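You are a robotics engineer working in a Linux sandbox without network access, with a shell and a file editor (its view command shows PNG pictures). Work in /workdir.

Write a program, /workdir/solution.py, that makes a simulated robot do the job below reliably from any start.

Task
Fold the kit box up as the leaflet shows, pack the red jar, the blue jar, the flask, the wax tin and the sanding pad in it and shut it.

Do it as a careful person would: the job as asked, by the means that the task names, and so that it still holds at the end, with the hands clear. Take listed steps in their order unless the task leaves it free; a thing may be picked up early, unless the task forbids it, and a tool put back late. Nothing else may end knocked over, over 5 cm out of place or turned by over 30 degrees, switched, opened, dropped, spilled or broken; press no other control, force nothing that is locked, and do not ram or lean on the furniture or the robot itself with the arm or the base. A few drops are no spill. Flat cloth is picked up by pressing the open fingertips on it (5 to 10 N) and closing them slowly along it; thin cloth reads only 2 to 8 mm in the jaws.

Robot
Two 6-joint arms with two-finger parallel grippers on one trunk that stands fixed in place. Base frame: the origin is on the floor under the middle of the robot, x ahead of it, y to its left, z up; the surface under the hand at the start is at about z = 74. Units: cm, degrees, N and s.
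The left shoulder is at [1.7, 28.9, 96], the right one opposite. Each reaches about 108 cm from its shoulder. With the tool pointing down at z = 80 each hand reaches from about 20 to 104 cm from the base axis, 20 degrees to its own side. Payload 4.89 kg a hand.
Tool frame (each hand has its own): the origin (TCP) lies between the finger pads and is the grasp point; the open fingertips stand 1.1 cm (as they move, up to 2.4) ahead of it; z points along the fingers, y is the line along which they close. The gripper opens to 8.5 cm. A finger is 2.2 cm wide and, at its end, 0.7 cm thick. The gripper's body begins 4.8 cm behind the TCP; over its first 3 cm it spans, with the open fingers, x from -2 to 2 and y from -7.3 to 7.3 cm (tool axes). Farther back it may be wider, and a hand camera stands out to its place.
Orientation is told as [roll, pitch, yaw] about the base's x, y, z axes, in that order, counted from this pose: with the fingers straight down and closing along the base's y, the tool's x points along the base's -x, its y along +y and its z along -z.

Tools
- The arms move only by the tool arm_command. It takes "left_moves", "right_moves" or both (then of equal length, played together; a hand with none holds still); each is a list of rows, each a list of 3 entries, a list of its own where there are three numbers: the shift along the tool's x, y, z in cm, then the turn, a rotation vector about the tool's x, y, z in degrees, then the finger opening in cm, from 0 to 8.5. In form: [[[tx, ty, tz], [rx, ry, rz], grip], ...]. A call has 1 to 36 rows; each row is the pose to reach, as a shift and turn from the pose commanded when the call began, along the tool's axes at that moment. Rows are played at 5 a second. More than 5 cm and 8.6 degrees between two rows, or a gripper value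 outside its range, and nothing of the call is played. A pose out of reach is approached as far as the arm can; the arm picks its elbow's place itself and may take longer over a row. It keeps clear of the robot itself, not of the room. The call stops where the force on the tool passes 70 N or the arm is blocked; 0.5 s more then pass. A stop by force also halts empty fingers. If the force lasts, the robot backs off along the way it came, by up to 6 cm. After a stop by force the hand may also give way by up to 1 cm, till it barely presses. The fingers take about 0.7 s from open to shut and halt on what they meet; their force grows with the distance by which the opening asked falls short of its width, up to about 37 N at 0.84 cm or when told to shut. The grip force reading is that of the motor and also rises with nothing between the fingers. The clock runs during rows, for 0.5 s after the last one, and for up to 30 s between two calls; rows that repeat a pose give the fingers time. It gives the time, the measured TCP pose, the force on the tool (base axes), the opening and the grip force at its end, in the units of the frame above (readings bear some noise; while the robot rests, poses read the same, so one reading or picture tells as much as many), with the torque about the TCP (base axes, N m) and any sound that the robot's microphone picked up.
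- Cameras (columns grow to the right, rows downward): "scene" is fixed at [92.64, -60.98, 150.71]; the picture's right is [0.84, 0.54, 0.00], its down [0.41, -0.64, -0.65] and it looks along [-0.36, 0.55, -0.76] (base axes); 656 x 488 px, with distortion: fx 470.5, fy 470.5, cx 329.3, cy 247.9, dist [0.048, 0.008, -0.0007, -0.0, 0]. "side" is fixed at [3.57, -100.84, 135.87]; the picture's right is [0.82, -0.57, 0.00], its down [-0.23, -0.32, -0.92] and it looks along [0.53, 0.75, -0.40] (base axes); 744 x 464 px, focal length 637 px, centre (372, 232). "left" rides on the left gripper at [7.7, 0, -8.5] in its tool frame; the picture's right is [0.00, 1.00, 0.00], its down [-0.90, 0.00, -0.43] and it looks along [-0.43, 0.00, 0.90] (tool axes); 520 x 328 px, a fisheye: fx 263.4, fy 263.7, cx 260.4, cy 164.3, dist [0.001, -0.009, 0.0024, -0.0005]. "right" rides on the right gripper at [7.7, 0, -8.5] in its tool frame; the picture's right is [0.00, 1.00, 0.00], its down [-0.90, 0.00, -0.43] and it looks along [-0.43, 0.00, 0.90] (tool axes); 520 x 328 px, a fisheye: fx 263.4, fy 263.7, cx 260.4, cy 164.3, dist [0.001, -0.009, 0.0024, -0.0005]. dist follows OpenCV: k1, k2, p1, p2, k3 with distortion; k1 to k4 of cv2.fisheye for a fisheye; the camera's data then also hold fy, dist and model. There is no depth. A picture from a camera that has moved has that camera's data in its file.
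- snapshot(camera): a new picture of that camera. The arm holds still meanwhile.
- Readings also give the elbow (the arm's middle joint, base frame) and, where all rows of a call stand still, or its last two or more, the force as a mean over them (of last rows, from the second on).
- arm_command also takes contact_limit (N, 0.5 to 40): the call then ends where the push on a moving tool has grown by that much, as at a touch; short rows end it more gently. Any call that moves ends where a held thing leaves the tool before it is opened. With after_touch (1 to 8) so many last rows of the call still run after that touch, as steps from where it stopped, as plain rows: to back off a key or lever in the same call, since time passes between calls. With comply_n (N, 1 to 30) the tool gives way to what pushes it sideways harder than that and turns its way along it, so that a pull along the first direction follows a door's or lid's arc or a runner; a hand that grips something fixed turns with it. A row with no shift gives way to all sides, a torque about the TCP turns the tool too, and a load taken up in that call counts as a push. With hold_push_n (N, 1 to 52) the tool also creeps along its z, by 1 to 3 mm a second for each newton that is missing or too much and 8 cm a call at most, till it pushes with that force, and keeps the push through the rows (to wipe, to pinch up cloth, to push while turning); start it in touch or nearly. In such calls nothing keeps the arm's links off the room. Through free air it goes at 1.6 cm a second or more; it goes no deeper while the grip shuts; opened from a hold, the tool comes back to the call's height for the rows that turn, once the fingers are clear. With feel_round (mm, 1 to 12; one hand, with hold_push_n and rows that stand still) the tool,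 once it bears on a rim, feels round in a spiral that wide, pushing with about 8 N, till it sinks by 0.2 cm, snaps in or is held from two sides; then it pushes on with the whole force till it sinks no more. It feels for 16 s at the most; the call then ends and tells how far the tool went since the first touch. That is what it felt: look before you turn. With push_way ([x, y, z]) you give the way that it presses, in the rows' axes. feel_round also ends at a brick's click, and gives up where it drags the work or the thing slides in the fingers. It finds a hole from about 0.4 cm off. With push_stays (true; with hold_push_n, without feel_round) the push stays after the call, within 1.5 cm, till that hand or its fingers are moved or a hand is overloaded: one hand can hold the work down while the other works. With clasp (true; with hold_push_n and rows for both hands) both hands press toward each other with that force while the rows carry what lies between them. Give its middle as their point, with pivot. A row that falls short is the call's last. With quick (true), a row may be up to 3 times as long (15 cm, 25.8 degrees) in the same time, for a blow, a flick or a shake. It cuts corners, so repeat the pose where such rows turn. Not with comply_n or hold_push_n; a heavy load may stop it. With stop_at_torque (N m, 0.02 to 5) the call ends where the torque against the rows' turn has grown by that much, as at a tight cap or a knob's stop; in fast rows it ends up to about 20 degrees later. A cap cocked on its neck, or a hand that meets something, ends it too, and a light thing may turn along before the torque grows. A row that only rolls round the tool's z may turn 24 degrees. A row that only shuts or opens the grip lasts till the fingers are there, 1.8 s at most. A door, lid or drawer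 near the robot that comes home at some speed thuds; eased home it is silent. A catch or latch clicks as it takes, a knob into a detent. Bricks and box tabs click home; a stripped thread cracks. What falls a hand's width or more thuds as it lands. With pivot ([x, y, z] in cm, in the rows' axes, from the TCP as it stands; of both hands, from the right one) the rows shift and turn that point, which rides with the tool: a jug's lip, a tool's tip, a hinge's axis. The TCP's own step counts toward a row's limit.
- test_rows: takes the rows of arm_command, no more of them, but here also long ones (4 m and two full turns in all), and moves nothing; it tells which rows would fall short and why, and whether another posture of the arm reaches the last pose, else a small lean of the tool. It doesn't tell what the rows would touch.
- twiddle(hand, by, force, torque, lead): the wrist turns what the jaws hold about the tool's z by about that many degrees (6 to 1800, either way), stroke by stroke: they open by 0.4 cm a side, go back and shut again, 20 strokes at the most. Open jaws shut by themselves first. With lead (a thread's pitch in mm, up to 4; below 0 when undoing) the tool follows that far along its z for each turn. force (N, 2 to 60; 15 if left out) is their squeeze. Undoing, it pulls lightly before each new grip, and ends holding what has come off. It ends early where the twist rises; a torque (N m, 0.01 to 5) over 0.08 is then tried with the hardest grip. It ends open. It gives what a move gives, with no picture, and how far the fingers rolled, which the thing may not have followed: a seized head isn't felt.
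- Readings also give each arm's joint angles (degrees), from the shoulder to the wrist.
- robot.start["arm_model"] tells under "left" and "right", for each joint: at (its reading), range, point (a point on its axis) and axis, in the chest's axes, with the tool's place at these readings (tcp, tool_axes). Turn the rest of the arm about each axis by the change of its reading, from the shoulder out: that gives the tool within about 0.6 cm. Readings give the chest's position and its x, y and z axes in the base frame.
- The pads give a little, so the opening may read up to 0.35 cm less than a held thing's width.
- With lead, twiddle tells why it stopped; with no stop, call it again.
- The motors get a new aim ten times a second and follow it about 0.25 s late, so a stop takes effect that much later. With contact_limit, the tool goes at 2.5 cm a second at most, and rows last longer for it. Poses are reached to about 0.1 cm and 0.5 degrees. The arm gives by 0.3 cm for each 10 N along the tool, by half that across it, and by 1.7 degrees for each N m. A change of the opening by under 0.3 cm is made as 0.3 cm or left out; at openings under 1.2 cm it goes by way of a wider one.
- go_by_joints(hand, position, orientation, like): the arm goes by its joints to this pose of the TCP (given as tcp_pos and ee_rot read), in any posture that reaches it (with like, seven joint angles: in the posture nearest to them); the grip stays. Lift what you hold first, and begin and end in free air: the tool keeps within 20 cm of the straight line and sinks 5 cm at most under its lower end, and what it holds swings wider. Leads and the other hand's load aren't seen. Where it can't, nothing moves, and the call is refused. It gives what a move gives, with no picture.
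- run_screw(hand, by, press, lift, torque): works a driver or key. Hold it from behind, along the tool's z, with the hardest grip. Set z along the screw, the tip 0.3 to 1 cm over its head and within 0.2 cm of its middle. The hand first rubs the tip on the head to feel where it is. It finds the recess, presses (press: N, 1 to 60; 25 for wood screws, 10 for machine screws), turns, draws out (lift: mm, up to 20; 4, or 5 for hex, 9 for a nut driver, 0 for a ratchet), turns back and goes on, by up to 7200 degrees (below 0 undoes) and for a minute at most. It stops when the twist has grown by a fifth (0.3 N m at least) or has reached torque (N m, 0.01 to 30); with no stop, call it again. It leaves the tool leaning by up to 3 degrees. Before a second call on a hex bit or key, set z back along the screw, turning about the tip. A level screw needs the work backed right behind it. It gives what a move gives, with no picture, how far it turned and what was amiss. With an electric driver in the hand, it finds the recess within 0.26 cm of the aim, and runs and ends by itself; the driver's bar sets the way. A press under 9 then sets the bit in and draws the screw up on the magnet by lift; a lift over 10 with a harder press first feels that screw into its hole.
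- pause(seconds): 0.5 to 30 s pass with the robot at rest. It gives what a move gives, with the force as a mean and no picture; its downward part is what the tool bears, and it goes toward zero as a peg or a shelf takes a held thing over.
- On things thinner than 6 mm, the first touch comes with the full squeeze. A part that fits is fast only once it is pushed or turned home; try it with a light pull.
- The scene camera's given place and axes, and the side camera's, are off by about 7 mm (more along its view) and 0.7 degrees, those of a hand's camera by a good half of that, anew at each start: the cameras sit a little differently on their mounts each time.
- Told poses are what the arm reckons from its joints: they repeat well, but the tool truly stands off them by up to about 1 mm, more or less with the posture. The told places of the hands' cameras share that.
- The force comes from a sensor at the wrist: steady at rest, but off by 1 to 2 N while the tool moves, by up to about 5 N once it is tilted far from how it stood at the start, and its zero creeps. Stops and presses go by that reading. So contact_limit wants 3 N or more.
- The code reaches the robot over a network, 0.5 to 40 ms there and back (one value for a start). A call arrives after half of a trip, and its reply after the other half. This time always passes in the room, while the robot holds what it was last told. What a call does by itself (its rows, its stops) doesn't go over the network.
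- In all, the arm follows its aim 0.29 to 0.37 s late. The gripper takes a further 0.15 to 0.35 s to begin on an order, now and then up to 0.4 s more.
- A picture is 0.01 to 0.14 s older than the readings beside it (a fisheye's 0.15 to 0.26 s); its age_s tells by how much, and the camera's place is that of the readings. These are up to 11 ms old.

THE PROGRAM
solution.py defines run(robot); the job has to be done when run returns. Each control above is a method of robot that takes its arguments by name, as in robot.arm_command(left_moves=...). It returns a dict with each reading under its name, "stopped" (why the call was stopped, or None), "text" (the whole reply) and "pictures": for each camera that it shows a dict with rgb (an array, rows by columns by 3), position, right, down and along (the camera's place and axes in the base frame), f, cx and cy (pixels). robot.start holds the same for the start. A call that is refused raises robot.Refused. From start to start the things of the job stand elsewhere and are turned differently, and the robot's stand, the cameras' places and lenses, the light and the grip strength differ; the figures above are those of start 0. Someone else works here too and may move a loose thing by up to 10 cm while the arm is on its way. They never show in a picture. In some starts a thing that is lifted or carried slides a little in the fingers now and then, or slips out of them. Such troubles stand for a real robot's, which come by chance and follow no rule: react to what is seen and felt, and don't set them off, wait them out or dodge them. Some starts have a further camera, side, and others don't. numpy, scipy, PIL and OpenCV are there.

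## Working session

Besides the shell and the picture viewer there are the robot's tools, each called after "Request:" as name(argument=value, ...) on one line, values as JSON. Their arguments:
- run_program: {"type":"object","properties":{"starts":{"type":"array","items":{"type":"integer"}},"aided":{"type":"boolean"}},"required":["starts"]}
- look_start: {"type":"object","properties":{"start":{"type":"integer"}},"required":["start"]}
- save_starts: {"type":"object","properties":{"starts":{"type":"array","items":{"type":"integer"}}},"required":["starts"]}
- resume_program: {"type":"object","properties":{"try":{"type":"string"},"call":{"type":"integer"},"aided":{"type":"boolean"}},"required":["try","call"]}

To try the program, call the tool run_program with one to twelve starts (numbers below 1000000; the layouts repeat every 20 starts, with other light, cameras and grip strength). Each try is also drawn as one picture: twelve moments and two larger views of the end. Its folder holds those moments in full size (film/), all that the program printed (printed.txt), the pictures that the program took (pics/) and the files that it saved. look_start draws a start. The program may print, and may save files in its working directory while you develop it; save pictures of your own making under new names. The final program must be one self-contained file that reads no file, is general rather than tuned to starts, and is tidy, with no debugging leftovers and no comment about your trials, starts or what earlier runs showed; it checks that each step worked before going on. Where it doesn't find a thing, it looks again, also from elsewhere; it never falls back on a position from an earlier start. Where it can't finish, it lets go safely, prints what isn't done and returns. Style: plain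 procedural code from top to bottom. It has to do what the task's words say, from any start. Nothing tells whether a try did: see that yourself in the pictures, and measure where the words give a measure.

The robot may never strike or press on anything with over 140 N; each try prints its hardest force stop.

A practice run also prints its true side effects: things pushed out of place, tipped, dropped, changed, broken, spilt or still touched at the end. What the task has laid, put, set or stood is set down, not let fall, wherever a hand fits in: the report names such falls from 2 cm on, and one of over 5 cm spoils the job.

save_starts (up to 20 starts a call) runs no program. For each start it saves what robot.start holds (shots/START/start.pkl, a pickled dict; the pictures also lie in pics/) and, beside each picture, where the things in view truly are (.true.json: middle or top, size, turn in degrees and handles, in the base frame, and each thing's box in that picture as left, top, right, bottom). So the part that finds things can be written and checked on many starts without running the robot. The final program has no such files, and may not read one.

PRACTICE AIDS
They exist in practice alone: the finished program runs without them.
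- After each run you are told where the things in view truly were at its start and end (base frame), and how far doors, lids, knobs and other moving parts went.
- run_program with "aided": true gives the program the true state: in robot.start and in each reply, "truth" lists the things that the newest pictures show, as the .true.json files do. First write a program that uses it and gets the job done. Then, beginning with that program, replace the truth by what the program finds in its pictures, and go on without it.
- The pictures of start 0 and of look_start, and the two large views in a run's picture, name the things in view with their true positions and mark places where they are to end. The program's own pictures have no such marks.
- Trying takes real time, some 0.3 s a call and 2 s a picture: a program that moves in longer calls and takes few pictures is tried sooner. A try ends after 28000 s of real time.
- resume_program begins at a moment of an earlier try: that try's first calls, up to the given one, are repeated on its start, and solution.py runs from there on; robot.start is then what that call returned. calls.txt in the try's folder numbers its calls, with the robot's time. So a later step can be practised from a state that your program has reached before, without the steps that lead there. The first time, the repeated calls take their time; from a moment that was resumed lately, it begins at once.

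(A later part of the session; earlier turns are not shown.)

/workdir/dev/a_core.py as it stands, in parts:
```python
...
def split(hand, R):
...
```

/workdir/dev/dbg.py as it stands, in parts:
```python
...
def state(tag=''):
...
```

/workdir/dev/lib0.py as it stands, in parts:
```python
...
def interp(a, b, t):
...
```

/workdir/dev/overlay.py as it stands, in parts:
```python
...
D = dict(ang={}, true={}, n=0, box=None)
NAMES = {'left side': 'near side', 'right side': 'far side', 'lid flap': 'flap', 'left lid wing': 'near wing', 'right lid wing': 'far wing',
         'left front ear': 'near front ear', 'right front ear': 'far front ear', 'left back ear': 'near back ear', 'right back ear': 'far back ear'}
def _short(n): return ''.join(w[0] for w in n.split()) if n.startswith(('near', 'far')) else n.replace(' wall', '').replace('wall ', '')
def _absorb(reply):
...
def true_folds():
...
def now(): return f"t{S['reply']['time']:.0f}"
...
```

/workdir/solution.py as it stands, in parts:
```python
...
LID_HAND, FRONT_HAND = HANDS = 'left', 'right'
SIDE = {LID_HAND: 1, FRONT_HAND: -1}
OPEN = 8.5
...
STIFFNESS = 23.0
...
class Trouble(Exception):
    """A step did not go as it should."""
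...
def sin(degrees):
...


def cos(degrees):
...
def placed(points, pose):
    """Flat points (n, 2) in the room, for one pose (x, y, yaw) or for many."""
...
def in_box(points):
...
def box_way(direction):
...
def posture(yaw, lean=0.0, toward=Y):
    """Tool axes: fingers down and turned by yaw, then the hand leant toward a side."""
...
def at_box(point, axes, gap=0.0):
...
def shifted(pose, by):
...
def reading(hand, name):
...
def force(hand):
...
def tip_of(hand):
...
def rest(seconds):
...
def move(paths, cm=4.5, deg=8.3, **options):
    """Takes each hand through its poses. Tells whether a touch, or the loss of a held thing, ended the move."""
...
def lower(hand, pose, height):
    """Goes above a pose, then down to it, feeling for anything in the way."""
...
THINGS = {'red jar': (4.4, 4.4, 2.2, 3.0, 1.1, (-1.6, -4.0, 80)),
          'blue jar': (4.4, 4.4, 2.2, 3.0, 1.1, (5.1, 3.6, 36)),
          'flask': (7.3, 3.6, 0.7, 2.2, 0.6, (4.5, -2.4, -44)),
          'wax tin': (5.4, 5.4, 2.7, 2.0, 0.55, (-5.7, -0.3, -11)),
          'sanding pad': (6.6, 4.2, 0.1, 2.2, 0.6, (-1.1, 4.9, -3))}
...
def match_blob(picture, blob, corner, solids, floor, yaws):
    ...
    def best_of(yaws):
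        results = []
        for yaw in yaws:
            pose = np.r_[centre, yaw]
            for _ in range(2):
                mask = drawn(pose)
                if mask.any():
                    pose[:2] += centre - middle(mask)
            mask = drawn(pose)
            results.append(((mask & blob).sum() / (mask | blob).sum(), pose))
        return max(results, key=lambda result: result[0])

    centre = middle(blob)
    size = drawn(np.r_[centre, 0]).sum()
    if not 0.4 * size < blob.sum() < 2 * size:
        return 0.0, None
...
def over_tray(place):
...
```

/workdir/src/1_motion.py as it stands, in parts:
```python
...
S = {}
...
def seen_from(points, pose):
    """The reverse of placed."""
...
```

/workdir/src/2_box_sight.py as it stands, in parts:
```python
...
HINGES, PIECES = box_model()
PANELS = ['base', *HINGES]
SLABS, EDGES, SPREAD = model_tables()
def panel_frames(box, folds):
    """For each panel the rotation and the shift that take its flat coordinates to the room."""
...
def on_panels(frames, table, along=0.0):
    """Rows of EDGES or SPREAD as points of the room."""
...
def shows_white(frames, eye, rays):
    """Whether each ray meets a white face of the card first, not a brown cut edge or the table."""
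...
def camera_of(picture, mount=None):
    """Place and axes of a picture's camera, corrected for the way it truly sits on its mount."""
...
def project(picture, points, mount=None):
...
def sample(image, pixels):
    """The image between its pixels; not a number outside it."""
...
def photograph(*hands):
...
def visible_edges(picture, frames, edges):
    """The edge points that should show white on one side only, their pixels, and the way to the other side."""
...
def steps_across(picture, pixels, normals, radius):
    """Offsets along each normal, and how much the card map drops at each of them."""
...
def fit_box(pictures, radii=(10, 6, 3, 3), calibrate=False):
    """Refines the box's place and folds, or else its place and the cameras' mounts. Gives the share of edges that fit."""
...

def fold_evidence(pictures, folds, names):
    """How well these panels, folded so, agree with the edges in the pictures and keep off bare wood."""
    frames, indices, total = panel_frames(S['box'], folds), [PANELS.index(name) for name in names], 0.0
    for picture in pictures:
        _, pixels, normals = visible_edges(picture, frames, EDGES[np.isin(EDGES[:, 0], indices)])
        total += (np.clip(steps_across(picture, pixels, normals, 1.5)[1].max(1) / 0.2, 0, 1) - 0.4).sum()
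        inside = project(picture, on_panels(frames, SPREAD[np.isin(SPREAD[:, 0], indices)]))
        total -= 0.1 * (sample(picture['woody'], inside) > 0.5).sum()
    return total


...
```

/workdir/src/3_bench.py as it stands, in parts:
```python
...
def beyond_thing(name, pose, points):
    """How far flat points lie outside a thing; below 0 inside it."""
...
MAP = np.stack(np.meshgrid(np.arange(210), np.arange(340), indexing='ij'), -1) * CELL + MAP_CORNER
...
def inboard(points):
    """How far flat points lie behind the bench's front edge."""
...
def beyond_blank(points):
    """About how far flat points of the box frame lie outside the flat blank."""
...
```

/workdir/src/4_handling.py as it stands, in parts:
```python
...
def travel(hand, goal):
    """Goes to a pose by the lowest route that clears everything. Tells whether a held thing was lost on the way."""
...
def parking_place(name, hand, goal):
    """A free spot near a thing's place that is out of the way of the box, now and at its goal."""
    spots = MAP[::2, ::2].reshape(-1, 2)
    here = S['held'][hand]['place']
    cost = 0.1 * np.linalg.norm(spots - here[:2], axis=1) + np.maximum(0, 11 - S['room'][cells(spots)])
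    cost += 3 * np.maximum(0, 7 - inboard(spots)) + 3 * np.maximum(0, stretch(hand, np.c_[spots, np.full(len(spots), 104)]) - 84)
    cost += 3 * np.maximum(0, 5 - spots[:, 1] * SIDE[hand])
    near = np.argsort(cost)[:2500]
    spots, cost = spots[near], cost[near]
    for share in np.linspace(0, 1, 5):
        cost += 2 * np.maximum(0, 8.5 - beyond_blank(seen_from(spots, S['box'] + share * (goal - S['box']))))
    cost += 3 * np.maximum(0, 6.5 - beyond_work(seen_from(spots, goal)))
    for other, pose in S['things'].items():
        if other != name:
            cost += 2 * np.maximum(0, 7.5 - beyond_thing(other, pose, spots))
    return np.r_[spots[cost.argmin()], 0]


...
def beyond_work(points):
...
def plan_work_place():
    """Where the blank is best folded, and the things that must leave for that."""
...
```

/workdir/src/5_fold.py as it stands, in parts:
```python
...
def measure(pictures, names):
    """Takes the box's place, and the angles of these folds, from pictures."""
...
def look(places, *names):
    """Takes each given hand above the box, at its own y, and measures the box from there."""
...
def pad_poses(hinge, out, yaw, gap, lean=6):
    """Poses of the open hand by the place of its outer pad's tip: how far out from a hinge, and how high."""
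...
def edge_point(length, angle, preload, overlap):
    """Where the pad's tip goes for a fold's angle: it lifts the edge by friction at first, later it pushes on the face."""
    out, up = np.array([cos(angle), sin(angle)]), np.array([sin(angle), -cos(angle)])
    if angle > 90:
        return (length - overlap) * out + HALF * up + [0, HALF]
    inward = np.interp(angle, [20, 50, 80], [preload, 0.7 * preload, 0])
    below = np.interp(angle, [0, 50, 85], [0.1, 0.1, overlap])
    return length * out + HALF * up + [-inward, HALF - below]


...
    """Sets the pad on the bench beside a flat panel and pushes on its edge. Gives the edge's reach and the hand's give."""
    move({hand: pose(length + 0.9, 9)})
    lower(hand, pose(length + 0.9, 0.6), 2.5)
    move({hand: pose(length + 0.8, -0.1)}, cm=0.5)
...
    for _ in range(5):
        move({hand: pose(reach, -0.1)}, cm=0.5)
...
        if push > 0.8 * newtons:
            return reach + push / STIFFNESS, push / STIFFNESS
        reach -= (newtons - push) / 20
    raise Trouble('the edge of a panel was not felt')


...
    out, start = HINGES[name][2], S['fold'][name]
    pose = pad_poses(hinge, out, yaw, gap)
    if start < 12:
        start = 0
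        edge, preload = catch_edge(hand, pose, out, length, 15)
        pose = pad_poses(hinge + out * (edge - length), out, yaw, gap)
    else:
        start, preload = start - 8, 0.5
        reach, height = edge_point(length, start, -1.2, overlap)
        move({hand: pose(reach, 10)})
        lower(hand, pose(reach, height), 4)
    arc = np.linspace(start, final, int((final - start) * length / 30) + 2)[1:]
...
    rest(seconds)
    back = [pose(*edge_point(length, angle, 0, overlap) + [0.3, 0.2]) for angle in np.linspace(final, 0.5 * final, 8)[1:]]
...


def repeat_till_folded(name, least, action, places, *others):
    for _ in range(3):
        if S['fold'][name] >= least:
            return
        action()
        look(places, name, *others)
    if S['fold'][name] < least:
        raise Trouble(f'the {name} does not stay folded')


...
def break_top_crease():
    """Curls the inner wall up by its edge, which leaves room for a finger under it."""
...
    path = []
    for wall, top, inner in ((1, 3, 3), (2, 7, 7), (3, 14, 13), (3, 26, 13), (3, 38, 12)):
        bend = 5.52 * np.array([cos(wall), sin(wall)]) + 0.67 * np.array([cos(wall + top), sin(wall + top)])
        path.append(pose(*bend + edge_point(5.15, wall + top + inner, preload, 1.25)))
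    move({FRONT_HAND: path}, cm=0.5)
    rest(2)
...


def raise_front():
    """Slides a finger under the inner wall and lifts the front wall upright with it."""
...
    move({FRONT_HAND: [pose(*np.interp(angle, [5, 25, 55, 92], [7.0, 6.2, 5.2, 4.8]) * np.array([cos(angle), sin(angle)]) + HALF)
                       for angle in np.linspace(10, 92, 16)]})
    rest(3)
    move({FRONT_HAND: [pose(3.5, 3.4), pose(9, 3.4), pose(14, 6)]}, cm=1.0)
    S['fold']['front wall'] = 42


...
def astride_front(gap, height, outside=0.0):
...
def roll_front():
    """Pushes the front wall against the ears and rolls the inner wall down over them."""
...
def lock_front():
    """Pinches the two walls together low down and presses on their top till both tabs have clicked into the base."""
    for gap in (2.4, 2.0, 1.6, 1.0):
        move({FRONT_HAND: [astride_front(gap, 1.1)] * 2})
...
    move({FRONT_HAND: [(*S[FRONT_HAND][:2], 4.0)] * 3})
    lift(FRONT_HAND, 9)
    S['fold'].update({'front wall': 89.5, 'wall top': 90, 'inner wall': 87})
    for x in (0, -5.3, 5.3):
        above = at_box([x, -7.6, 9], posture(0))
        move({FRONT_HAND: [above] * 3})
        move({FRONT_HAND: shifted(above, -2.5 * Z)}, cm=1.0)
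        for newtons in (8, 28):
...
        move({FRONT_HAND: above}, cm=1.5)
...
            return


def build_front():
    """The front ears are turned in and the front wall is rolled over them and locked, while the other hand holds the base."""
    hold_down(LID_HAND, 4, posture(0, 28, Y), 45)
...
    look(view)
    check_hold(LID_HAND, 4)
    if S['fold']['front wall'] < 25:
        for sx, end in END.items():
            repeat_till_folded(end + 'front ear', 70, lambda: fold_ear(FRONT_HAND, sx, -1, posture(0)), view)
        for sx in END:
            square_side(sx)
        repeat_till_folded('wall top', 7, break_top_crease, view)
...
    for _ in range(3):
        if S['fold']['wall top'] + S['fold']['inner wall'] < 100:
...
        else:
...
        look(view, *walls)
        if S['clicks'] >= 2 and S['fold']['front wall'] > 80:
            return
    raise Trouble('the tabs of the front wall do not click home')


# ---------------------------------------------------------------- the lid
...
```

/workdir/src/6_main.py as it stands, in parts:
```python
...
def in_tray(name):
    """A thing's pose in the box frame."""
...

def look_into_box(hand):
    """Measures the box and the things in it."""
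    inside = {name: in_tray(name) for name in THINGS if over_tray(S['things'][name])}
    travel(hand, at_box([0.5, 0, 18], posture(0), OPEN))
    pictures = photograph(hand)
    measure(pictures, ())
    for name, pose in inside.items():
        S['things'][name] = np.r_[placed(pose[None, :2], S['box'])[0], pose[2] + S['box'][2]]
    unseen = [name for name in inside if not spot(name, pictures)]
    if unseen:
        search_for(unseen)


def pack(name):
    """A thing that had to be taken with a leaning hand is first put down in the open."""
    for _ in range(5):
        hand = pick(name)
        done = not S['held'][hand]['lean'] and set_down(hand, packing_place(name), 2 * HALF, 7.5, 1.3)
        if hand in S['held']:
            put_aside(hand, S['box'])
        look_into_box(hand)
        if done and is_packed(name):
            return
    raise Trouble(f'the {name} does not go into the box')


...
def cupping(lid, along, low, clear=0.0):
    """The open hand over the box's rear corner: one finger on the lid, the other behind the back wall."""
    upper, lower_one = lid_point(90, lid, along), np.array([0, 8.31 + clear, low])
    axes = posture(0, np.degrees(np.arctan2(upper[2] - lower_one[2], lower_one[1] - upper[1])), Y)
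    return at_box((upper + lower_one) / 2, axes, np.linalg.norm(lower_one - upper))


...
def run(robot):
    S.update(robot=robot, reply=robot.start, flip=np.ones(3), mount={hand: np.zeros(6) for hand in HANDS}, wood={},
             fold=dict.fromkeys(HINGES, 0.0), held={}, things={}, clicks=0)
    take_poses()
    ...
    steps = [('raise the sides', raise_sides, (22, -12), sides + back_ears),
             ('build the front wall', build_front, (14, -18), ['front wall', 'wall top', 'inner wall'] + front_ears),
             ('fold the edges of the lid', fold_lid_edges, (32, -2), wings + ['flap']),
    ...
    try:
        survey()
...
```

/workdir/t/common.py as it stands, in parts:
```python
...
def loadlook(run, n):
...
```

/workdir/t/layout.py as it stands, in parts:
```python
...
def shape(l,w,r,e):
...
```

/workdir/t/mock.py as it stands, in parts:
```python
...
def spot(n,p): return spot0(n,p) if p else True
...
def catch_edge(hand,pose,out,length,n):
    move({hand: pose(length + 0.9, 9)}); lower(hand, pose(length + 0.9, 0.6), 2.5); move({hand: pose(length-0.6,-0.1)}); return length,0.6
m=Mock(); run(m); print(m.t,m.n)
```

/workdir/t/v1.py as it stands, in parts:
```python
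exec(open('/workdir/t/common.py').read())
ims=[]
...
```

View /tmp/o.png

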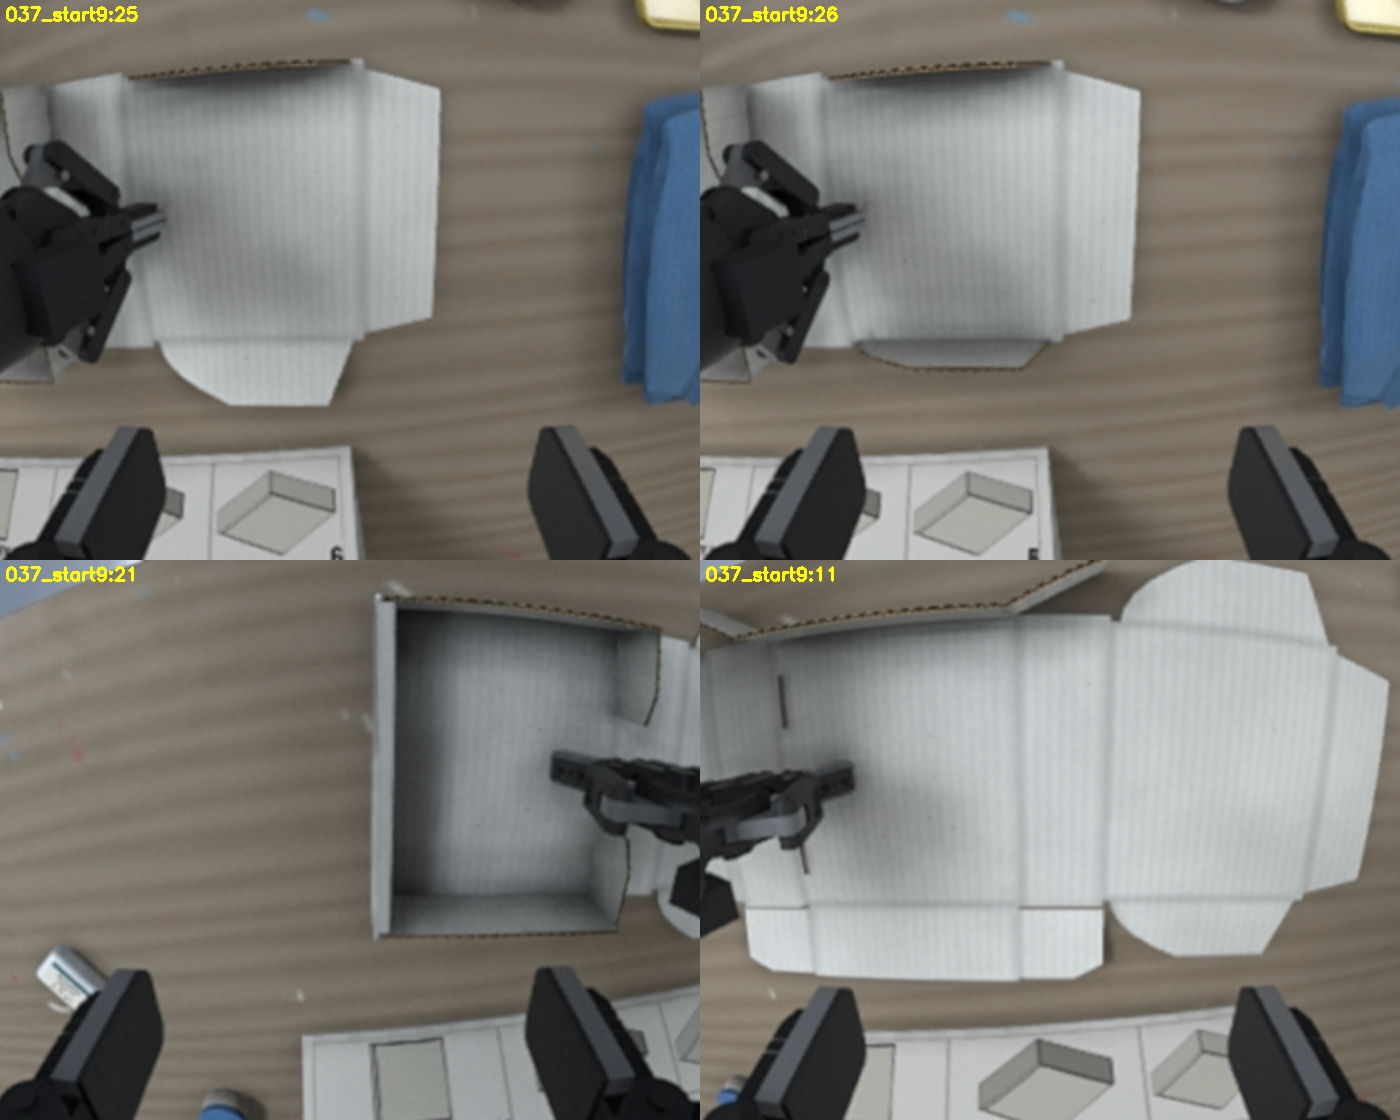

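```bash
cd /workdir; for s in 15 0 7; do echo "== $s"; cut -c1-130 runs/037_start$s/printed.txt | head -28; done
```

```text
== 15
t23 survey [56.55  5.64  8.02] box [56.6  5.5  8. ] tilt 0 
  t27 look4 err [-0.06  0.11  0.06] 
  t39 look5 err [-0.    0.14  0.16] 
  t68 look6 err [-0.08  0.05 -0.37] ns:90/89
  t97 look7 err [-0.03  0.11 -0.26] fs:88/87
  t119 look8 err [-0.08  0.05 -0.31] nbe:87/86
  t141 look9 err [-0.07  0.07 -0.33] fbe:86/86
t141 carry_out raise the sides box [57.   5.6  8. ] tilt 0 fbe=86 ffe=-21 fs=81 nbe=86 nfe=-30 ns=81
  t146 look10 err [-0.1   0.17 -0.52] 
  t158 look11 err [-0.07  0.19  0.3 ] 
  t177 look12 err [-0.11  0.21  0.1 ] nfe:90/89
  t198 look13 err [-0.1   0.21  0.01] ffe:87/87
  t238 look14 err [-0.04  0.12 -0.15] top:8/15
  t260 look15 err [-0.15  0.27 -0.18] front:44/44
   t273 STOP stopped in row 20 (right hand): the held thing left the tool; the commanded pose is now the measured
  t317 look16 err [0.02 0.27 0.04] inner:7/108 top:3/70 front:86/90
   t331 STOP stopped in row 2 (right hand): the held thing left the tool; the commanded pose is now the measured 
   t341 heard: click, click
  t348 look17 err [0.03 0.28 0.  ] inner:6/88 top:4/91 front:87/90
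t348 carry_out build the front wall box [57.1  5.6  7. ] tilt 0 fbe=85 ffe=90 fs=89 front=90 inner=88 nbe=86 nfe=90 ns=90 top=91
  t354 look18 err [-0.04  0.2  -0.09] 
  t367 look19 err [0.05 0.19 0.11] 
  t395 look20 err [0.05 0.17 0.54] nw:98/97
  t422 look21 err [-0.06  0.16  0.54] fw:97/96
  t440 look22 err [-0.06  0.17  0.5 ] flap:56/56
t440 carry_out fold the edges of the lid box [57.2  5.7  6. ] tilt 0 fbe=85 ffe=90 fs=89 fw=96 flap=56 front=90 inner=88 nbe=86 nf
   t446 right short [-0.24 -0.12 -0.88]
  t447 look23 err [-0.02  0.19 -0.35] 
== 0
t22 survey [74.74 -7.31 -0.27] box [74.8 -7.3  0. ] tilt 0 
t37 take_hold sanding pad left True lean 0 gap 4.19
t47 set_down left True [86. 37.  0.]
t69 drag_blank goal [67.5 -3.  -3. ] got [68.69 -3.35 -1.72] box [68.7 -3.4 -2. ] tilt 0 
  t74 look6 err [-0.01  0.05  0.27] 
  t86 look7 err [0.04 0.04 0.3 ] 
  t116 look8 err [ 0.06  0.05 -0.24] ns:89/89
  t144 look9 err [ 0.06  0.02 -0.19] fs:88/88
  t166 look10 err [ 0.05 -0.   -0.42] nbe:88/88
  t188 look11 err [ 0.02 -0.02 -0.33] fbe:88/88
t188 carry_out raise the sides box [69.1 -3.4 -2. ] tilt 0 fbe=88 ffe=-23 fs=81 nbe=88 nfe=-29 ns=81
   t192 right short [-0.49  0.53 -0.61]
  t193 look12 err [ 0.03 -0.05 -0.52] 
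  t204 look13 err [-0.    0.09  0.33] 
  t224 look14 err [0.   0.03 0.07] nfe:89/88
  t242 look15 err [ 0.03  0.05 -0.05] ffe:87/87
  t283 look16 err [ 0.01  0.05 -0.19] top:9/15
  t305 look17 err [ 0.04  0.16 -0.25] front:43/43
   t337 heard: click, click
  t343 look18 err [ 0.17  0.11 -0.03] inner:87/85 top:101/95 front:87/90
t343 carry_out build the front wall box [69.2 -3.5 -3. ] tilt 0 fbe=88 ffe=90 fs=90 front=90 inner=85 nbe=88 nfe=90 ns=90 top=95
  t349 look19 err [ 0.06  0.02 -0.11] 
  t362 look20 err [ 0.04  0.04 -0.18] 
  t388 look21 err [0.07 0.11 0.43] nw:98/97
  t414 look22 err [ 0.05  0.13 -0.3 ] fw:97/96
  t432 look23 err [-0.03  0.07 -0.45] flap:56/56
t432 carry_out fold the edges of the lid box [69.3 -3.4 -3. ] tilt 0 fbe=87 ffe=90 fs=90 fw=96 flap=56 front=90 inner=85 nbe=88 nf
   t438 right short [-0.21 -0.1  -0.97]
== 7
t22 survey [ 70.88 -10.24   9.18] box [ 70.9 -10.2   9. ] tilt 0 
t38 take_hold red jar left True lean 0 gap 4.39
t47 set_down left True [57. 39.  0.]
t63 take_hold blue jar left True lean 0 gap 4.39
t72 set_down left True [60. 49.  0.]
t94 drag_blank goal [70. -4.  9.] got [70.43 -4.58  9.14] box [70.4 -4.6  9. ] tilt 0 
  t99 look7 err [0.02 0.02 0.15] 
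  t111 look8 err [0.09 0.01 0.19] 
  t140 look9 err [ 0.08 -0.02 -0.26] ns:89/88
  t169 look10 err [ 0.04  0.   -0.28] fbe:-19/0 fs:30/18 ffe:-28/0
  t194 look11 err [ 0.04  0.01 -0.19] fs:87/86
  t217 look12 err [ 0.05 -0.01 -0.36] nbe:88/87
  t239 look13 err [ 0.09 -0.09  0.1 ] fbe:88/87
t239 carry_out raise the sides box [70.7 -4.6  9. ] tilt 0 fbe=87 ffe=-14 fs=78 nbe=87 nfe=-25 ns=82
  t244 look14 err [ 0.03 -0.05  0.04] 
  t255 look15 err [-0.01  0.06 -0.1 ] 
  t275 look16 err [-0.04  0.02 -0.4 ] nfe:88/88
  t294 look17 err [-0.    0.04 -0.5 ] ffe:87/86
  t332 look18 err [-0.05  0.01 -0.63] top:10/16
  t353 look19 err [-0.07  0.05  0.33] front:43/42
   t366 STOP stopped in row 20 (left hand): the held thing left the tool; the commanded pose is now the measured 
   t385 heard: click, click
  t392 look20 err [-0.02  0.2   0.27] inner:86/84 top:100/95 front:88/90
t392 carry_out build the front wall box [70.9 -4.7  8. ] tilt 0 fbe=87 ffe=90 fs=90 front=90 inner=84 nbe=87 nfe=90 ns=90 top=95
  t397 look21 err [0.09 0.02 0.38] 
  t411 look22 err [ 0.09 -0.01  0.52] 
  t438 look23 err [ 0.06  0.03 -0.04] nw:96/93
  t465 look24 err [-0.12  0.11 -0.14] fw:45/10
```

```bash
cd /workdir; cat > t/v2.py <<'E'
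exec(open('/workdir/t/common.py').read())
ims=[]
for run in sys.argv[1:]:
    f=sorted(glob.glob(f'/workdir/runs/{run}/state_raise_sides*'))[0]
    S.clear(); S.update(pickle.load(open(f,'rb')))
    goal,hin=plan_work_place()
    im=np.zeros(MAP.shape[:2]+(3,),np.uint8); im[inboard(MAP)>0]=(60,90,120); im[S['heights']>0]=(0,140,0); im[S['heights']>20]=(0,0,200); im[beyond_blank(seen_from(MAP,S['box']))<0]=150
    im[beyond_work(seen_from(MAP,goal))<0]=255
    for n,p in S['things'].items(): im[beyond_thing(n,p,MAP)<0]=(0,0,255) if n in hin else (0,255,255)
    out=[]
    for n in hin:
        h='left' if S['things'][n][1]>0 else 'right'; S['held'][h]={'place':S['things'][n]}
        S['things'][n]=parking_place(n,h,goal); im[beyond_thing(n,S['things'][n],MAP)<0]=(255,0,255); out.append((n,S['things'][n][:2]))
    print(run,S['box'],goal,out)
    im=np.ascontiguousarray(im[::-1,::-1]); cv2.putText(im,run[4:],(5,200),0,0.5,(255,255,255),1)
    ims.append(im)
while len(ims)%4: ims.append(ims[0]*0)
cv2.imwrite('/tmp/o.png',np.vstack([np.hstack(ims[i:i+4]) for i in range(0,len(ims),4)]))
E
python3 t/v2.py 037_start9 037_start0 037_start7 037_start15
```

```text
037_start9 [68.33 -9.6  -8.72] [71.  6. -9.] [('wax tin', array([62., 45.])), ('sanding pad', array([72., 84.]))]
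037_start0 [74.74 -7.31 -0.27] [67.5 -3.  -3. ] [('sanding pad', array([86., 37.]))]
037_start7 [ 70.88 -10.24   9.18] [70. -4.  9.] [('red jar', array([57., 39.])), ('blue jar', array([60., 49.]))]
037_start15 [56.55  5.64  8.02] [56.55  5.64  8.02] []
```

View /tmp/o.png

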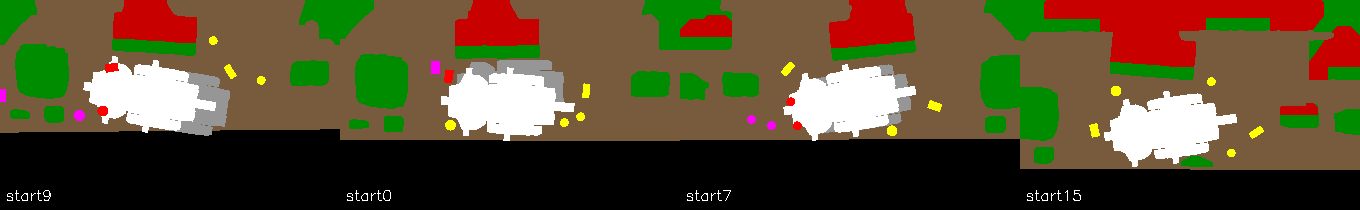

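```bash
cd /workdir; cat > t/t5.py <<'E'
exec(open('/workdir/t/common.py').read())
import re
cases=[]
for run in sys.argv[1:]:
    for l in open(f'/workdir/runs/{run}/printed.txt'):
        m=re.search(r'look(\d+) err .*?\](.*)',l)
        if not m or int(m.group(1))>60: continue
        for sh,name in {'ns':'near side','fs':'far side','nbe':'near back ear','fbe':'far back ear','nfe':'near front ear','ffe':'far front ear','nw':'near wing','fw':'far wing','flap':'flap','front':'front wall','back':'back wall','lid':'lid'}.items():
            if re.search(rf'\b{sh}:',m.group(2)): cases.append((run,int(m.group(1)),name))
def riders_of(name):
    r=[name]
    for o,(p,_,_) in HINGES.items(): r+=[o]*(p in r)
    return r
def region_scores(P,name,angles):
    idx=[PANELS.index(n) for n in riders_of(name)]
    pts=SPREAD[np.isin(SPREAD[:,0],idx)]
    fr=[panel_frames(S['box'],{**S['fold'],name:a}) for a in angles]
    out=np.zeros(len(angles))
    for p in P:
        eye=camera_of(p)[0]
        cloud=np.vstack([on_panels(f,pts) for f in fr[::3]])
        px=project(p,cloud)
        _,k=np.unique(np.int32(px/2.5),axis=0,return_index=True)
        k=k[::max(1,len(k)//1200)]
        cloud,px=cloud[k],px[k]
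        w=np.nan_to_num(np.clip((0.12-sample(p['warmth'],px))/0.07,-1,1)*(sample(1.0*p['black'],px)<0.5))
        out+=[w@shows_white(f,eye,cloud-eye) for f in fr]
    return out
for run,n,name in cases:
    d=loadlook(run,n); P=d['P']; fit_box(P)
    angles=np.arange(-50 if 'ear' in name else 0,116,2.0)+0.01
    t=time.time(); e=ndimage.gaussian_filter1d([fold_evidence(P,{**S['fold'],name:a},riders_of(name)) for a in angles],0.7); t1=time.time()-t
    t=time.time(); r=region_scores(P,name,angles); t2=time.time()-t
    print(run[4:],n,name,'true',d['folds'].get(name),'edge',int(angles[e.argmax()]),'region',int(angles[r.argmax()]),'both',int(angles[(e+0.15*r).argmax()]), f'{np.ptp(e):.0f} {np.ptp(r):.0f} {t1:.1f} {t2:.1f}')
E
python3 t/t5.py 037_start9 037_start7 2>&1 | head -70
```

```text
start9 7 near side true 0.0 edge -1 region 6 both -1 152 1850 0.4 0.6
start9 9 near side true 13.8 edge 10 region 22 both 8 54 919 0.2 0.4
start9 9 near back ear true 0.0 edge 0 region -27 both 0 17 53 0.1 0.2
start9 9 near front ear true 0.0 edge 4 region -47 both -43 8 105 0.1 0.1
start9 10 near side true 89.2 edge 92 region 90 both 92 86 758 0.2 0.4
start9 11 far side true 15.5 edge 28 region 48 both 36 79 886 0.1 0.2
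start9 11 far back ear true 0.0 edge -5 region -3 both -5 17 172 0.1 0.2
start9 11 far front ear true 0.0 edge 36 region 16 both 18 6 70 0.1 0.1
start9 12 far side true 85.7 edge 88 region 86 both 86 78 556 0.2 0.2
start9 13 near back ear true 88.3 edge 86 region 88 both 86 33 97 0.1 0.2
start9 14 far back ear true 89.4 edge 88 region 90 both 88 34 180 0.1 0.2
start9 17 near front ear true 87.0 edge 88 region 90 both 88 24 81 0.1 0.2
start9 18 far front ear true 86.3 edge 90 region 88 both 90 20 172 0.1 0.2
start9 20 front wall true 43.2 edge 42 region 44 both 42 115 596 0.2 0.2
start9 21 front wall true 89.5 edge 88 region 88 both 88 148 1045 0.2 0.3
start9 24 near wing true 94.3 edge 96 region 94 both 94 32 494 0.1 0.2
start9 25 far wing true 18.0 edge 42 region 36 both 42 35 440 0.1 0.1
start9 26 far wing true 94.6 edge 112 region 96 both 96 40 241 0.1 0.1
start9 27 flap true 57.3 edge 58 region 56 both 56 47 503 0.1 0.2
start9 30 back wall true 17.7 edge 16 region 18 both 16 142 534 0.3 0.2
start9 31 flap true 57.4 edge 114 region 52 both 114 55 931 0.1 0.3
start9 31 back wall true 37.1 edge 38 region 38 both 38 139 455 0.3 0.2
start9 32 lid true -0.1 edge 6 region 10 both 4 248 882 0.4 0.4
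start9 48 back wall true 36.8 edge 36 region 38 both 36 292 1628 0.5 0.5
start9 49 flap true 57.4 edge 58 region 58 both 58 62 1095 0.2 0.4
start9 49 back wall true 36.8 edge 38 region 36 both 38 239 889 0.5 0.4
start9 49 lid true -0.1 edge 0 region 0 both 0 290 996 0.4 0.4
start7 9 near side true 88.4 edge 92 region 90 both 92 92 759 0.2 0.3
start7 10 far side true 18.4 edge 34 region 42 both 34 68 877 0.1 0.2
start7 10 far back ear true 0.0 edge -5 region -3 both -7 18 160 0.1 0.2
start7 10 far front ear true 0.0 edge 30 region 6 both 22 6 60 0.1 0.1
start7 11 far side true 85.8 edge 90 region 86 both 88 77 521 0.1 0.2
start7 12 near back ear true 87.1 edge 86 region 88 both 88 28 80 0.1 0.2
start7 13 far back ear true 87.3 edge 88 region 88 both 88 25 172 0.1 0.2
start7 16 near front ear true 88.3 edge 86 region 90 both 88 30 73 0.1 0.2
start7 17 far front ear true 86.5 edge 84 region 88 both 86 25 157 0.1 0.1
start7 19 front wall true 42.5 edge 44 region 42 both 42 98 815 0.2 0.3
start7 20 front wall true 89.5 edge 88 region 86 both 86 137 927 0.2 0.2
start7 23 near wing true 93.3 edge 94 region 94 both 94 30 430 0.1 0.2
start7 24 far wing true 9.5 edge 46 region 18 both 40 36 395 0.1 0.1
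start7 25 far wing true 95.0 edge 114 region 96 both 98 41 220 0.1 0.1
start7 26 flap true 56.8 edge 58 region 58 both 58 43 432 0.1 0.1
start7 29 back wall true 18.0 edge 16 region 16 both 16 161 518 0.3 0.2
start7 30 back wall true 37.3 edge 38 region 38 both 38 127 405 0.3 0.2
start7 30 lid true 9.2 edge 0 region 0 both 0 162 433 0.2 0.2
start7 31 back wall true 37.3 edge 30 region 32 both 32 246 1025 0.6 0.4
start7 31 lid true -0.0 edge 6 region 10 both 6 270 1104 0.5 0.5
start7 45 lid true 53.3 edge 54 region 52 both 54 122 201 0.2 0.2
start7 46 far side true 89.8 edge 94 region 92 both 94 130 711 0.3 0.3
start7 46 back wall true 87.8 edge 84 region 86 both 84 584 742 0.6 0.4
start7 46 lid true 93.9 edge 92 region 94 both 92 375 648 0.5 0.4
```

```bash
cd /workdir; python3 - <<'E'
p='/workdir/src/2_box_sight.py'; s=open(p).read()
a=s.index('def fold_evidence(')
s=s[:a]+'''def edge_evidence(picture, frames, panels):
    """How well the edges of these panels agree with the picture."""
    _, pixels, normals = visible_edges(picture, frames, EDGES[np.isin(EDGES[:, 0], panels)])
    return (np.clip(steps_across(picture, pixels, normals, 1.5)[1].max(1) / 0.2, 0, 1) - 0.4).sum()


def find_fold(pictures, name):
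    """Tries all angles for one fold, with the panels that hang on it: its edges and its white area should fit."""
    riders = [name]
    for other, (parent, _, _) in HINGES.items():
        riders += [other] * (parent in riders)
    panels = [PANELS.index(rider) for rider in riders]
    angles = np.arange(-50 if 'ear' in name else 0, 112, 2.0) + 0.01
    trials = [panel_frames(S['box'], {**S['fold'], name: angle}) for angle in angles]
    swept = np.vstack([on_panels(frames, SPREAD[np.isin(SPREAD[:, 0], panels)]) for frames in trials[::3]])
    scores = np.zeros(len(angles))
    for picture in pictures:
        eye = camera_of(picture)[0]
        points = swept[np.unique(np.int32(project(picture, swept) / 2.5), axis=0, return_index=True)[1]]
        points = points[::max(1, len(points) // 1200)]
        pixels = project(picture, points)
        white = np.nan_to_num(np.clip((0.12 - sample(picture['warmth'], pixels)) / 0.07, -1, 1) * (1 - sample(1.0 * picture['black'], pixels)))
        scores += [edge_evidence(picture, frames, panels) + 0.25 * white @ shows_white(frames, eye, points - eye) for frames in trials]
    S['fold'] = {**S['fold'], name: angles[np.argmax(ndimage.gaussian_filter1d(scores, 0.7, mode='nearest'))]}


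'''
open(p,'w').write(s)

p='/workdir/src/4_handling.py'; s=open(p).read()
s=s.replace('''    cost += 3 * np.maximum(0, 5 - spots[:, 1] * SIDE[hand])
    near = np.argsort(cost)[:2500]
''','''    cost += 0.2 * np.maximum(0, -spots[:, 1] * SIDE[hand]) + 2 * np.maximum(0, np.abs(spots[:, 1]) - 50)
    near = np.argsort(cost)[:3500]
''')
open(p,'w').write(s)

p='/workdir/src/5_fold.py'; s=open(p).read()
a=s.index('def catch_edge('); b=s.index('def repeat_till_folded')
s=s[:a]+'''def catch_edge(hand, pose, out, length, newtons):
    """Sets the pad on the bench beside a panel and pushes on its edge. Gives how far out of place the edge is, and the hand's give."""
    move({hand: pose(length + 0.9, 9)})
    free = force(hand)
    lower(hand, pose(length + 0.9, 0.6), 2.5)
    move({hand: pose(length + 0.8, -0.1)}, cm=0.5)
    zero, reach = force(hand), length - newtons / STIFFNESS
    while reach > length - 1.8:
        move({hand: pose(reach, -0.1)}, cm=0.5)
        push = (force(hand) - zero) @ box_way(out)
        if push > 0.8 * newtons:
            return reach + push / STIFFNESS - length, push / STIFFNESS, free
        reach -= (newtons - push) / 20
    return 0.0, 0.6, free


def crease(hand, name, hinge, length, yaw, final, seconds, gap=5.0, overlap=1.25):
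    """Folds a panel up from the bench to this angle, holds it there a while and lets it spring back."""
    out = HINGES[name][2]
    offset, preload, free = catch_edge(hand, pad_poses(hinge, out, yaw, gap), out, length, 15)
    pose = pad_poses(hinge + out * offset, out, yaw, gap)
    for angle in (6, 14, 22, 30):
        move({hand: pose(*edge_point(length, angle, preload, overlap))}, cm=0.4)
        push = (force(hand) - free) @ box_way(out * cos(angle) + Z * sin(angle))
        trace(f'{name} {angle} {push:.1f} {preload:.2f} {offset:.2f}')
        preload = min(1.3, preload + max(0, 14 - push) / STIFFNESS * (push > 2))
    arc = np.linspace(30, final, int((final - 30) * length / 30) + 2)[1:]
    move({hand: [pose(*edge_point(length, angle, preload, overlap)) for angle in arc]})
    rest(seconds)
    back = [pad_poses(hinge, out, yaw, gap)(*edge_point(length, angle, 0, overlap) + [0.3, 0.2])
            for angle in np.linspace(final, 0.5 * final, 8)[1:]]
    move({hand: back + [shifted(back[-1], 4 * Z)]})
    S['fold'][name] = 0.55 * final


'''+s[b:]
s=s.replace("[preload, 0.7 * preload, 0])\n    below","[preload, 0.7 * min(preload, 0.7), 0])\n    below").replace("np.interp(angle, [20, 50, 80]","np.interp(angle, [30, 50, 80]")
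s=s.replace('''    edge, preload = catch_edge(FRONT_HAND, pose, -Y, 11.35, 11)
    pose = pad_poses(-(8.16 + edge - 11.35) * Y, -Y, 0, 5.0)
''','''    offset, preload, free = catch_edge(FRONT_HAND, pose, -Y, 11.35, 11)
    pose = pad_poses(-(8.16 + offset) * Y, -Y, 0, 5.0)
''')
s=s.replace('''    rest(2)
    move({FRONT_HAND: [pose(10.3, 3.2), pose(12.5, 2.5)]}, cm=0.7)
    S['fold'].update({'wall top': 15, 'inner wall': 3})
''','''    rest(2)
    held = np.linalg.norm(force(FRONT_HAND) - free) > 3
    trace(f'top crease {force(FRONT_HAND) - free} {offset:.2f}')
    move({FRONT_HAND: [pose(10.3, 3.2), pose(12.5, 2.5)]}, cm=0.7)
    return held
''').replace('which leaves room for a finger under it."""\n    pose = pad_poses(-8.16 * Y, -Y, 0, 5.0)','which leaves room for a finger under it. Tells whether the edge stayed on the pad."""\n    pose = pad_poses(-8.16 * Y, -Y, 0, 5.0)')
s=s.replace('''    pose = pad_poses(-8.16 * Y, -Y, 0, 6.5, 40)
    move({FRONT_HAND: [pose(13, 8), pose(13, 3)]})
    move({FRONT_HAND: pose(12.6, 0.62)}, cm=1.0)
    move({FRONT_HAND: pose(7.2, 0.62)}, cm=0.7)
''','''    for _ in range(2):
        if break_top_crease():
            break
    S['fold'].update({'wall top': 15, 'inner wall': 3})
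    pose = pad_poses(-8.16 * Y, -Y, 0, 6.5, 40)
    move({FRONT_HAND: pose(13, 2.5)})
    move({FRONT_HAND: pose(12.6, 0.62)}, cm=1.0)
    if move({FRONT_HAND: pose(7.2, 0.62)}, cm=0.5, contact_limit=22):
        move({FRONT_HAND: pose(13, 1.0)}, cm=1.0)
        return
''')
a=s.index("        repeat_till_folded('wall top', 7"); b=s.index("    raise Trouble('the tabs of the front wall")
s=s[:a]+'''        repeat_till_folded('front wall', 25, raise_front, view)
    for _ in range(4):
        if S['fold']['front wall'] < 80:
            roll_front()
        else:
            lower(FRONT_HAND, astride_front(5.5, 1.6, 0.8), 8)
            move({FRONT_HAND: [astride_front(3.8, 1.4), astride_front(2.9, 1.1)]}, cm=0.3)
        lock_front()
        look(view, 'front wall')
        if S['fold']['front wall'] < 80:
            S['fold'].update({'wall top': 45, 'inner wall': 10})
        elif S['clicks'] >= 2:
            return
'''+s[b:]
s=s.replace("view, walls = {FRONT_HAND: -10}, ('front wall', 'wall top', 'inner wall')","view = {FRONT_HAND: -10}")
s=s.replace('''            move({FRONT_HAND: [S[FRONT_HAND]] * 7}, hold_push_n=newtons)
''','''            move({FRONT_HAND: [S[FRONT_HAND]] * 7}, hold_push_n=newtons)
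            trace(f'press {x} {newtons}', FRONT_HAND)
''')
s=s.replace('''    move({FRONT_HAND: [(*S[FRONT_HAND][:2], 0.0)] * 3})
''','''    move({FRONT_HAND: [(*S[FRONT_HAND][:2], 0.0)] * 3})
    trace('pinched', FRONT_HAND)
''')
open(p,'w').write(s)

p='/workdir/src/6_main.py'; s=open(p).read()
a=s.index('def look_into_box'); b=s.index('def pack(name)')
s=s[:a]+'''def look_into_box(hand):
    """Measures the box and the things in it; one that the walls hide is taken to lie where it was set down."""
    inside = {name: in_tray(name) for name in THINGS if over_tray(S['things'][name])}
    travel(hand, at_box([4, 0, 18], posture(0), OPEN))
    pictures = photograph(hand)
    measure(pictures, ())
    for name, pose in inside.items():
        expected = np.r_[placed(pose[None, :2], S['box'])[0], pose[2] + S['box'][2]]
        if not spot(name, pictures) or np.linalg.norm(S['things'][name][:2] - expected[:2]) < 0.7:
            S['things'][name] = expected


'''+s[b:]
s=s.replace("['front wall', 'wall top', 'inner wall'] + front_ears","['front wall'] + front_ears")
open(p,'w').write(s)

p='/workdir/dev/overlay.py'; s=open(p).read()
s+='''def trace(text, hand=None):
    extra = f"tip {in_box(tip_of(hand))} F {force(hand)} g {reading(hand, 'finger_gap')} " + ' '.join(f'{_short(n)}={a:.0f}' for n, a in true_folds().items() if n in ('front wall', 'wall top', 'inner wall', 'lid', 'back wall', 'flap') and abs(a) > 2) if hand else ''
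    print('    .', now(), text, extra)
_take_hold = take_hold
def take_hold(name, hand):
    r = _take_hold(name, hand)
    if r and INHAND: photograph(hand)
    return r
if RESUME:
    import base64, zlib
    def survey():
        keep = {k: S[k] for k in ('robot', 'reply')}
        S.update(pickle.loads(zlib.decompress(base64.b64decode(RESUME[1])))); S.update(keep); _absorb(S['reply'])
    _co = carry_out
    def carry_out(what, *a):
        if RESUME[0] and not what.startswith(RESUME[0]): return
        RESUME[0] = None
        return _co(what, *a)
import builtins, atexit
_log = open('log.txt', 'w')
def print(*a):
    builtins.print(*a, file=_log, flush=True)
    t = ' '.join(map(str, a))
    if not t.startswith(('t', ' ')) or 'TROUBLE' in t: builtins.print(t[:120])
'''
open(p,'w').write(s)
E
cat > build.sh <<'E'
#!/bin/bash
# ./build.sh            -> clean solution.py (trace lines dropped)
# ./build.sh 'OVERRIDE=1;VERBOSE=0' [state.pkl]  -> with the debug overlay (full log in log.txt); with a state file: for resume_program
cd /workdir
if [ -n "$1" ]; then
  cat src/*.py > solution.py
  printf "\n\nOVERRIDE=0; VERBOSE=0; STOP_AT=''; INHAND=0; RESUME=None\n$1\n" >> solution.py
  if [ -n "$2" ]; then python3 - "$2" >> solution.py <<'P'
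import sys,base64,zlib,os,re
f=sys.argv[1]; w=os.path.basename(f).split('_'); t=float(w[-1][:-4])
what={'sides':'raise the sides','lid':'fold','box':w[1],'wall':'build' if w[1]=='build' else 'raise the back'}[w[2]]
print(f"RESUME=[{what!r},{base64.b64encode(zlib.compress(open(f,'rb').read()))!r}]")
for l in open(os.path.dirname(f)+'/calls.txt'):
    m=re.search(r'([\d.]+) s',l)
    if m and abs(float(m.group(1))-t)<0.7: sys.stderr.write(l[:100]+'\n')
P
  fi
  cat dev/overlay.py >> solution.py
else
  cat src/*.py | grep -v '^ *trace(' > solution.py
fi
python3 -m py_compile solution.py
E
./build.sh 'OVERRIDE=0;INHAND=1'; sed -i "s/return length,0.6/return 0,0.6,np.zeros(3)/" t/mock.py; python3 t/mock.py 0 | tail -3; head -5 runs/037_start0/calls.txt; ls runs/037_start0 | grep state
```

```text
The box is folded, packed and shut.
569.7 271
1 1.5 s arm_command
2 2.9 s arm_command
3 4.0 s pause
4 4.0 s snapshot
5 4.0 s snapshot
state_build_wall_188.pkl
state_fold_lid_343.pkl
state_pack_box_491.pkl
state_raise_sides_22.pkl
state_raise_wall_432.pkl
state_shut_box_672.pkl
```

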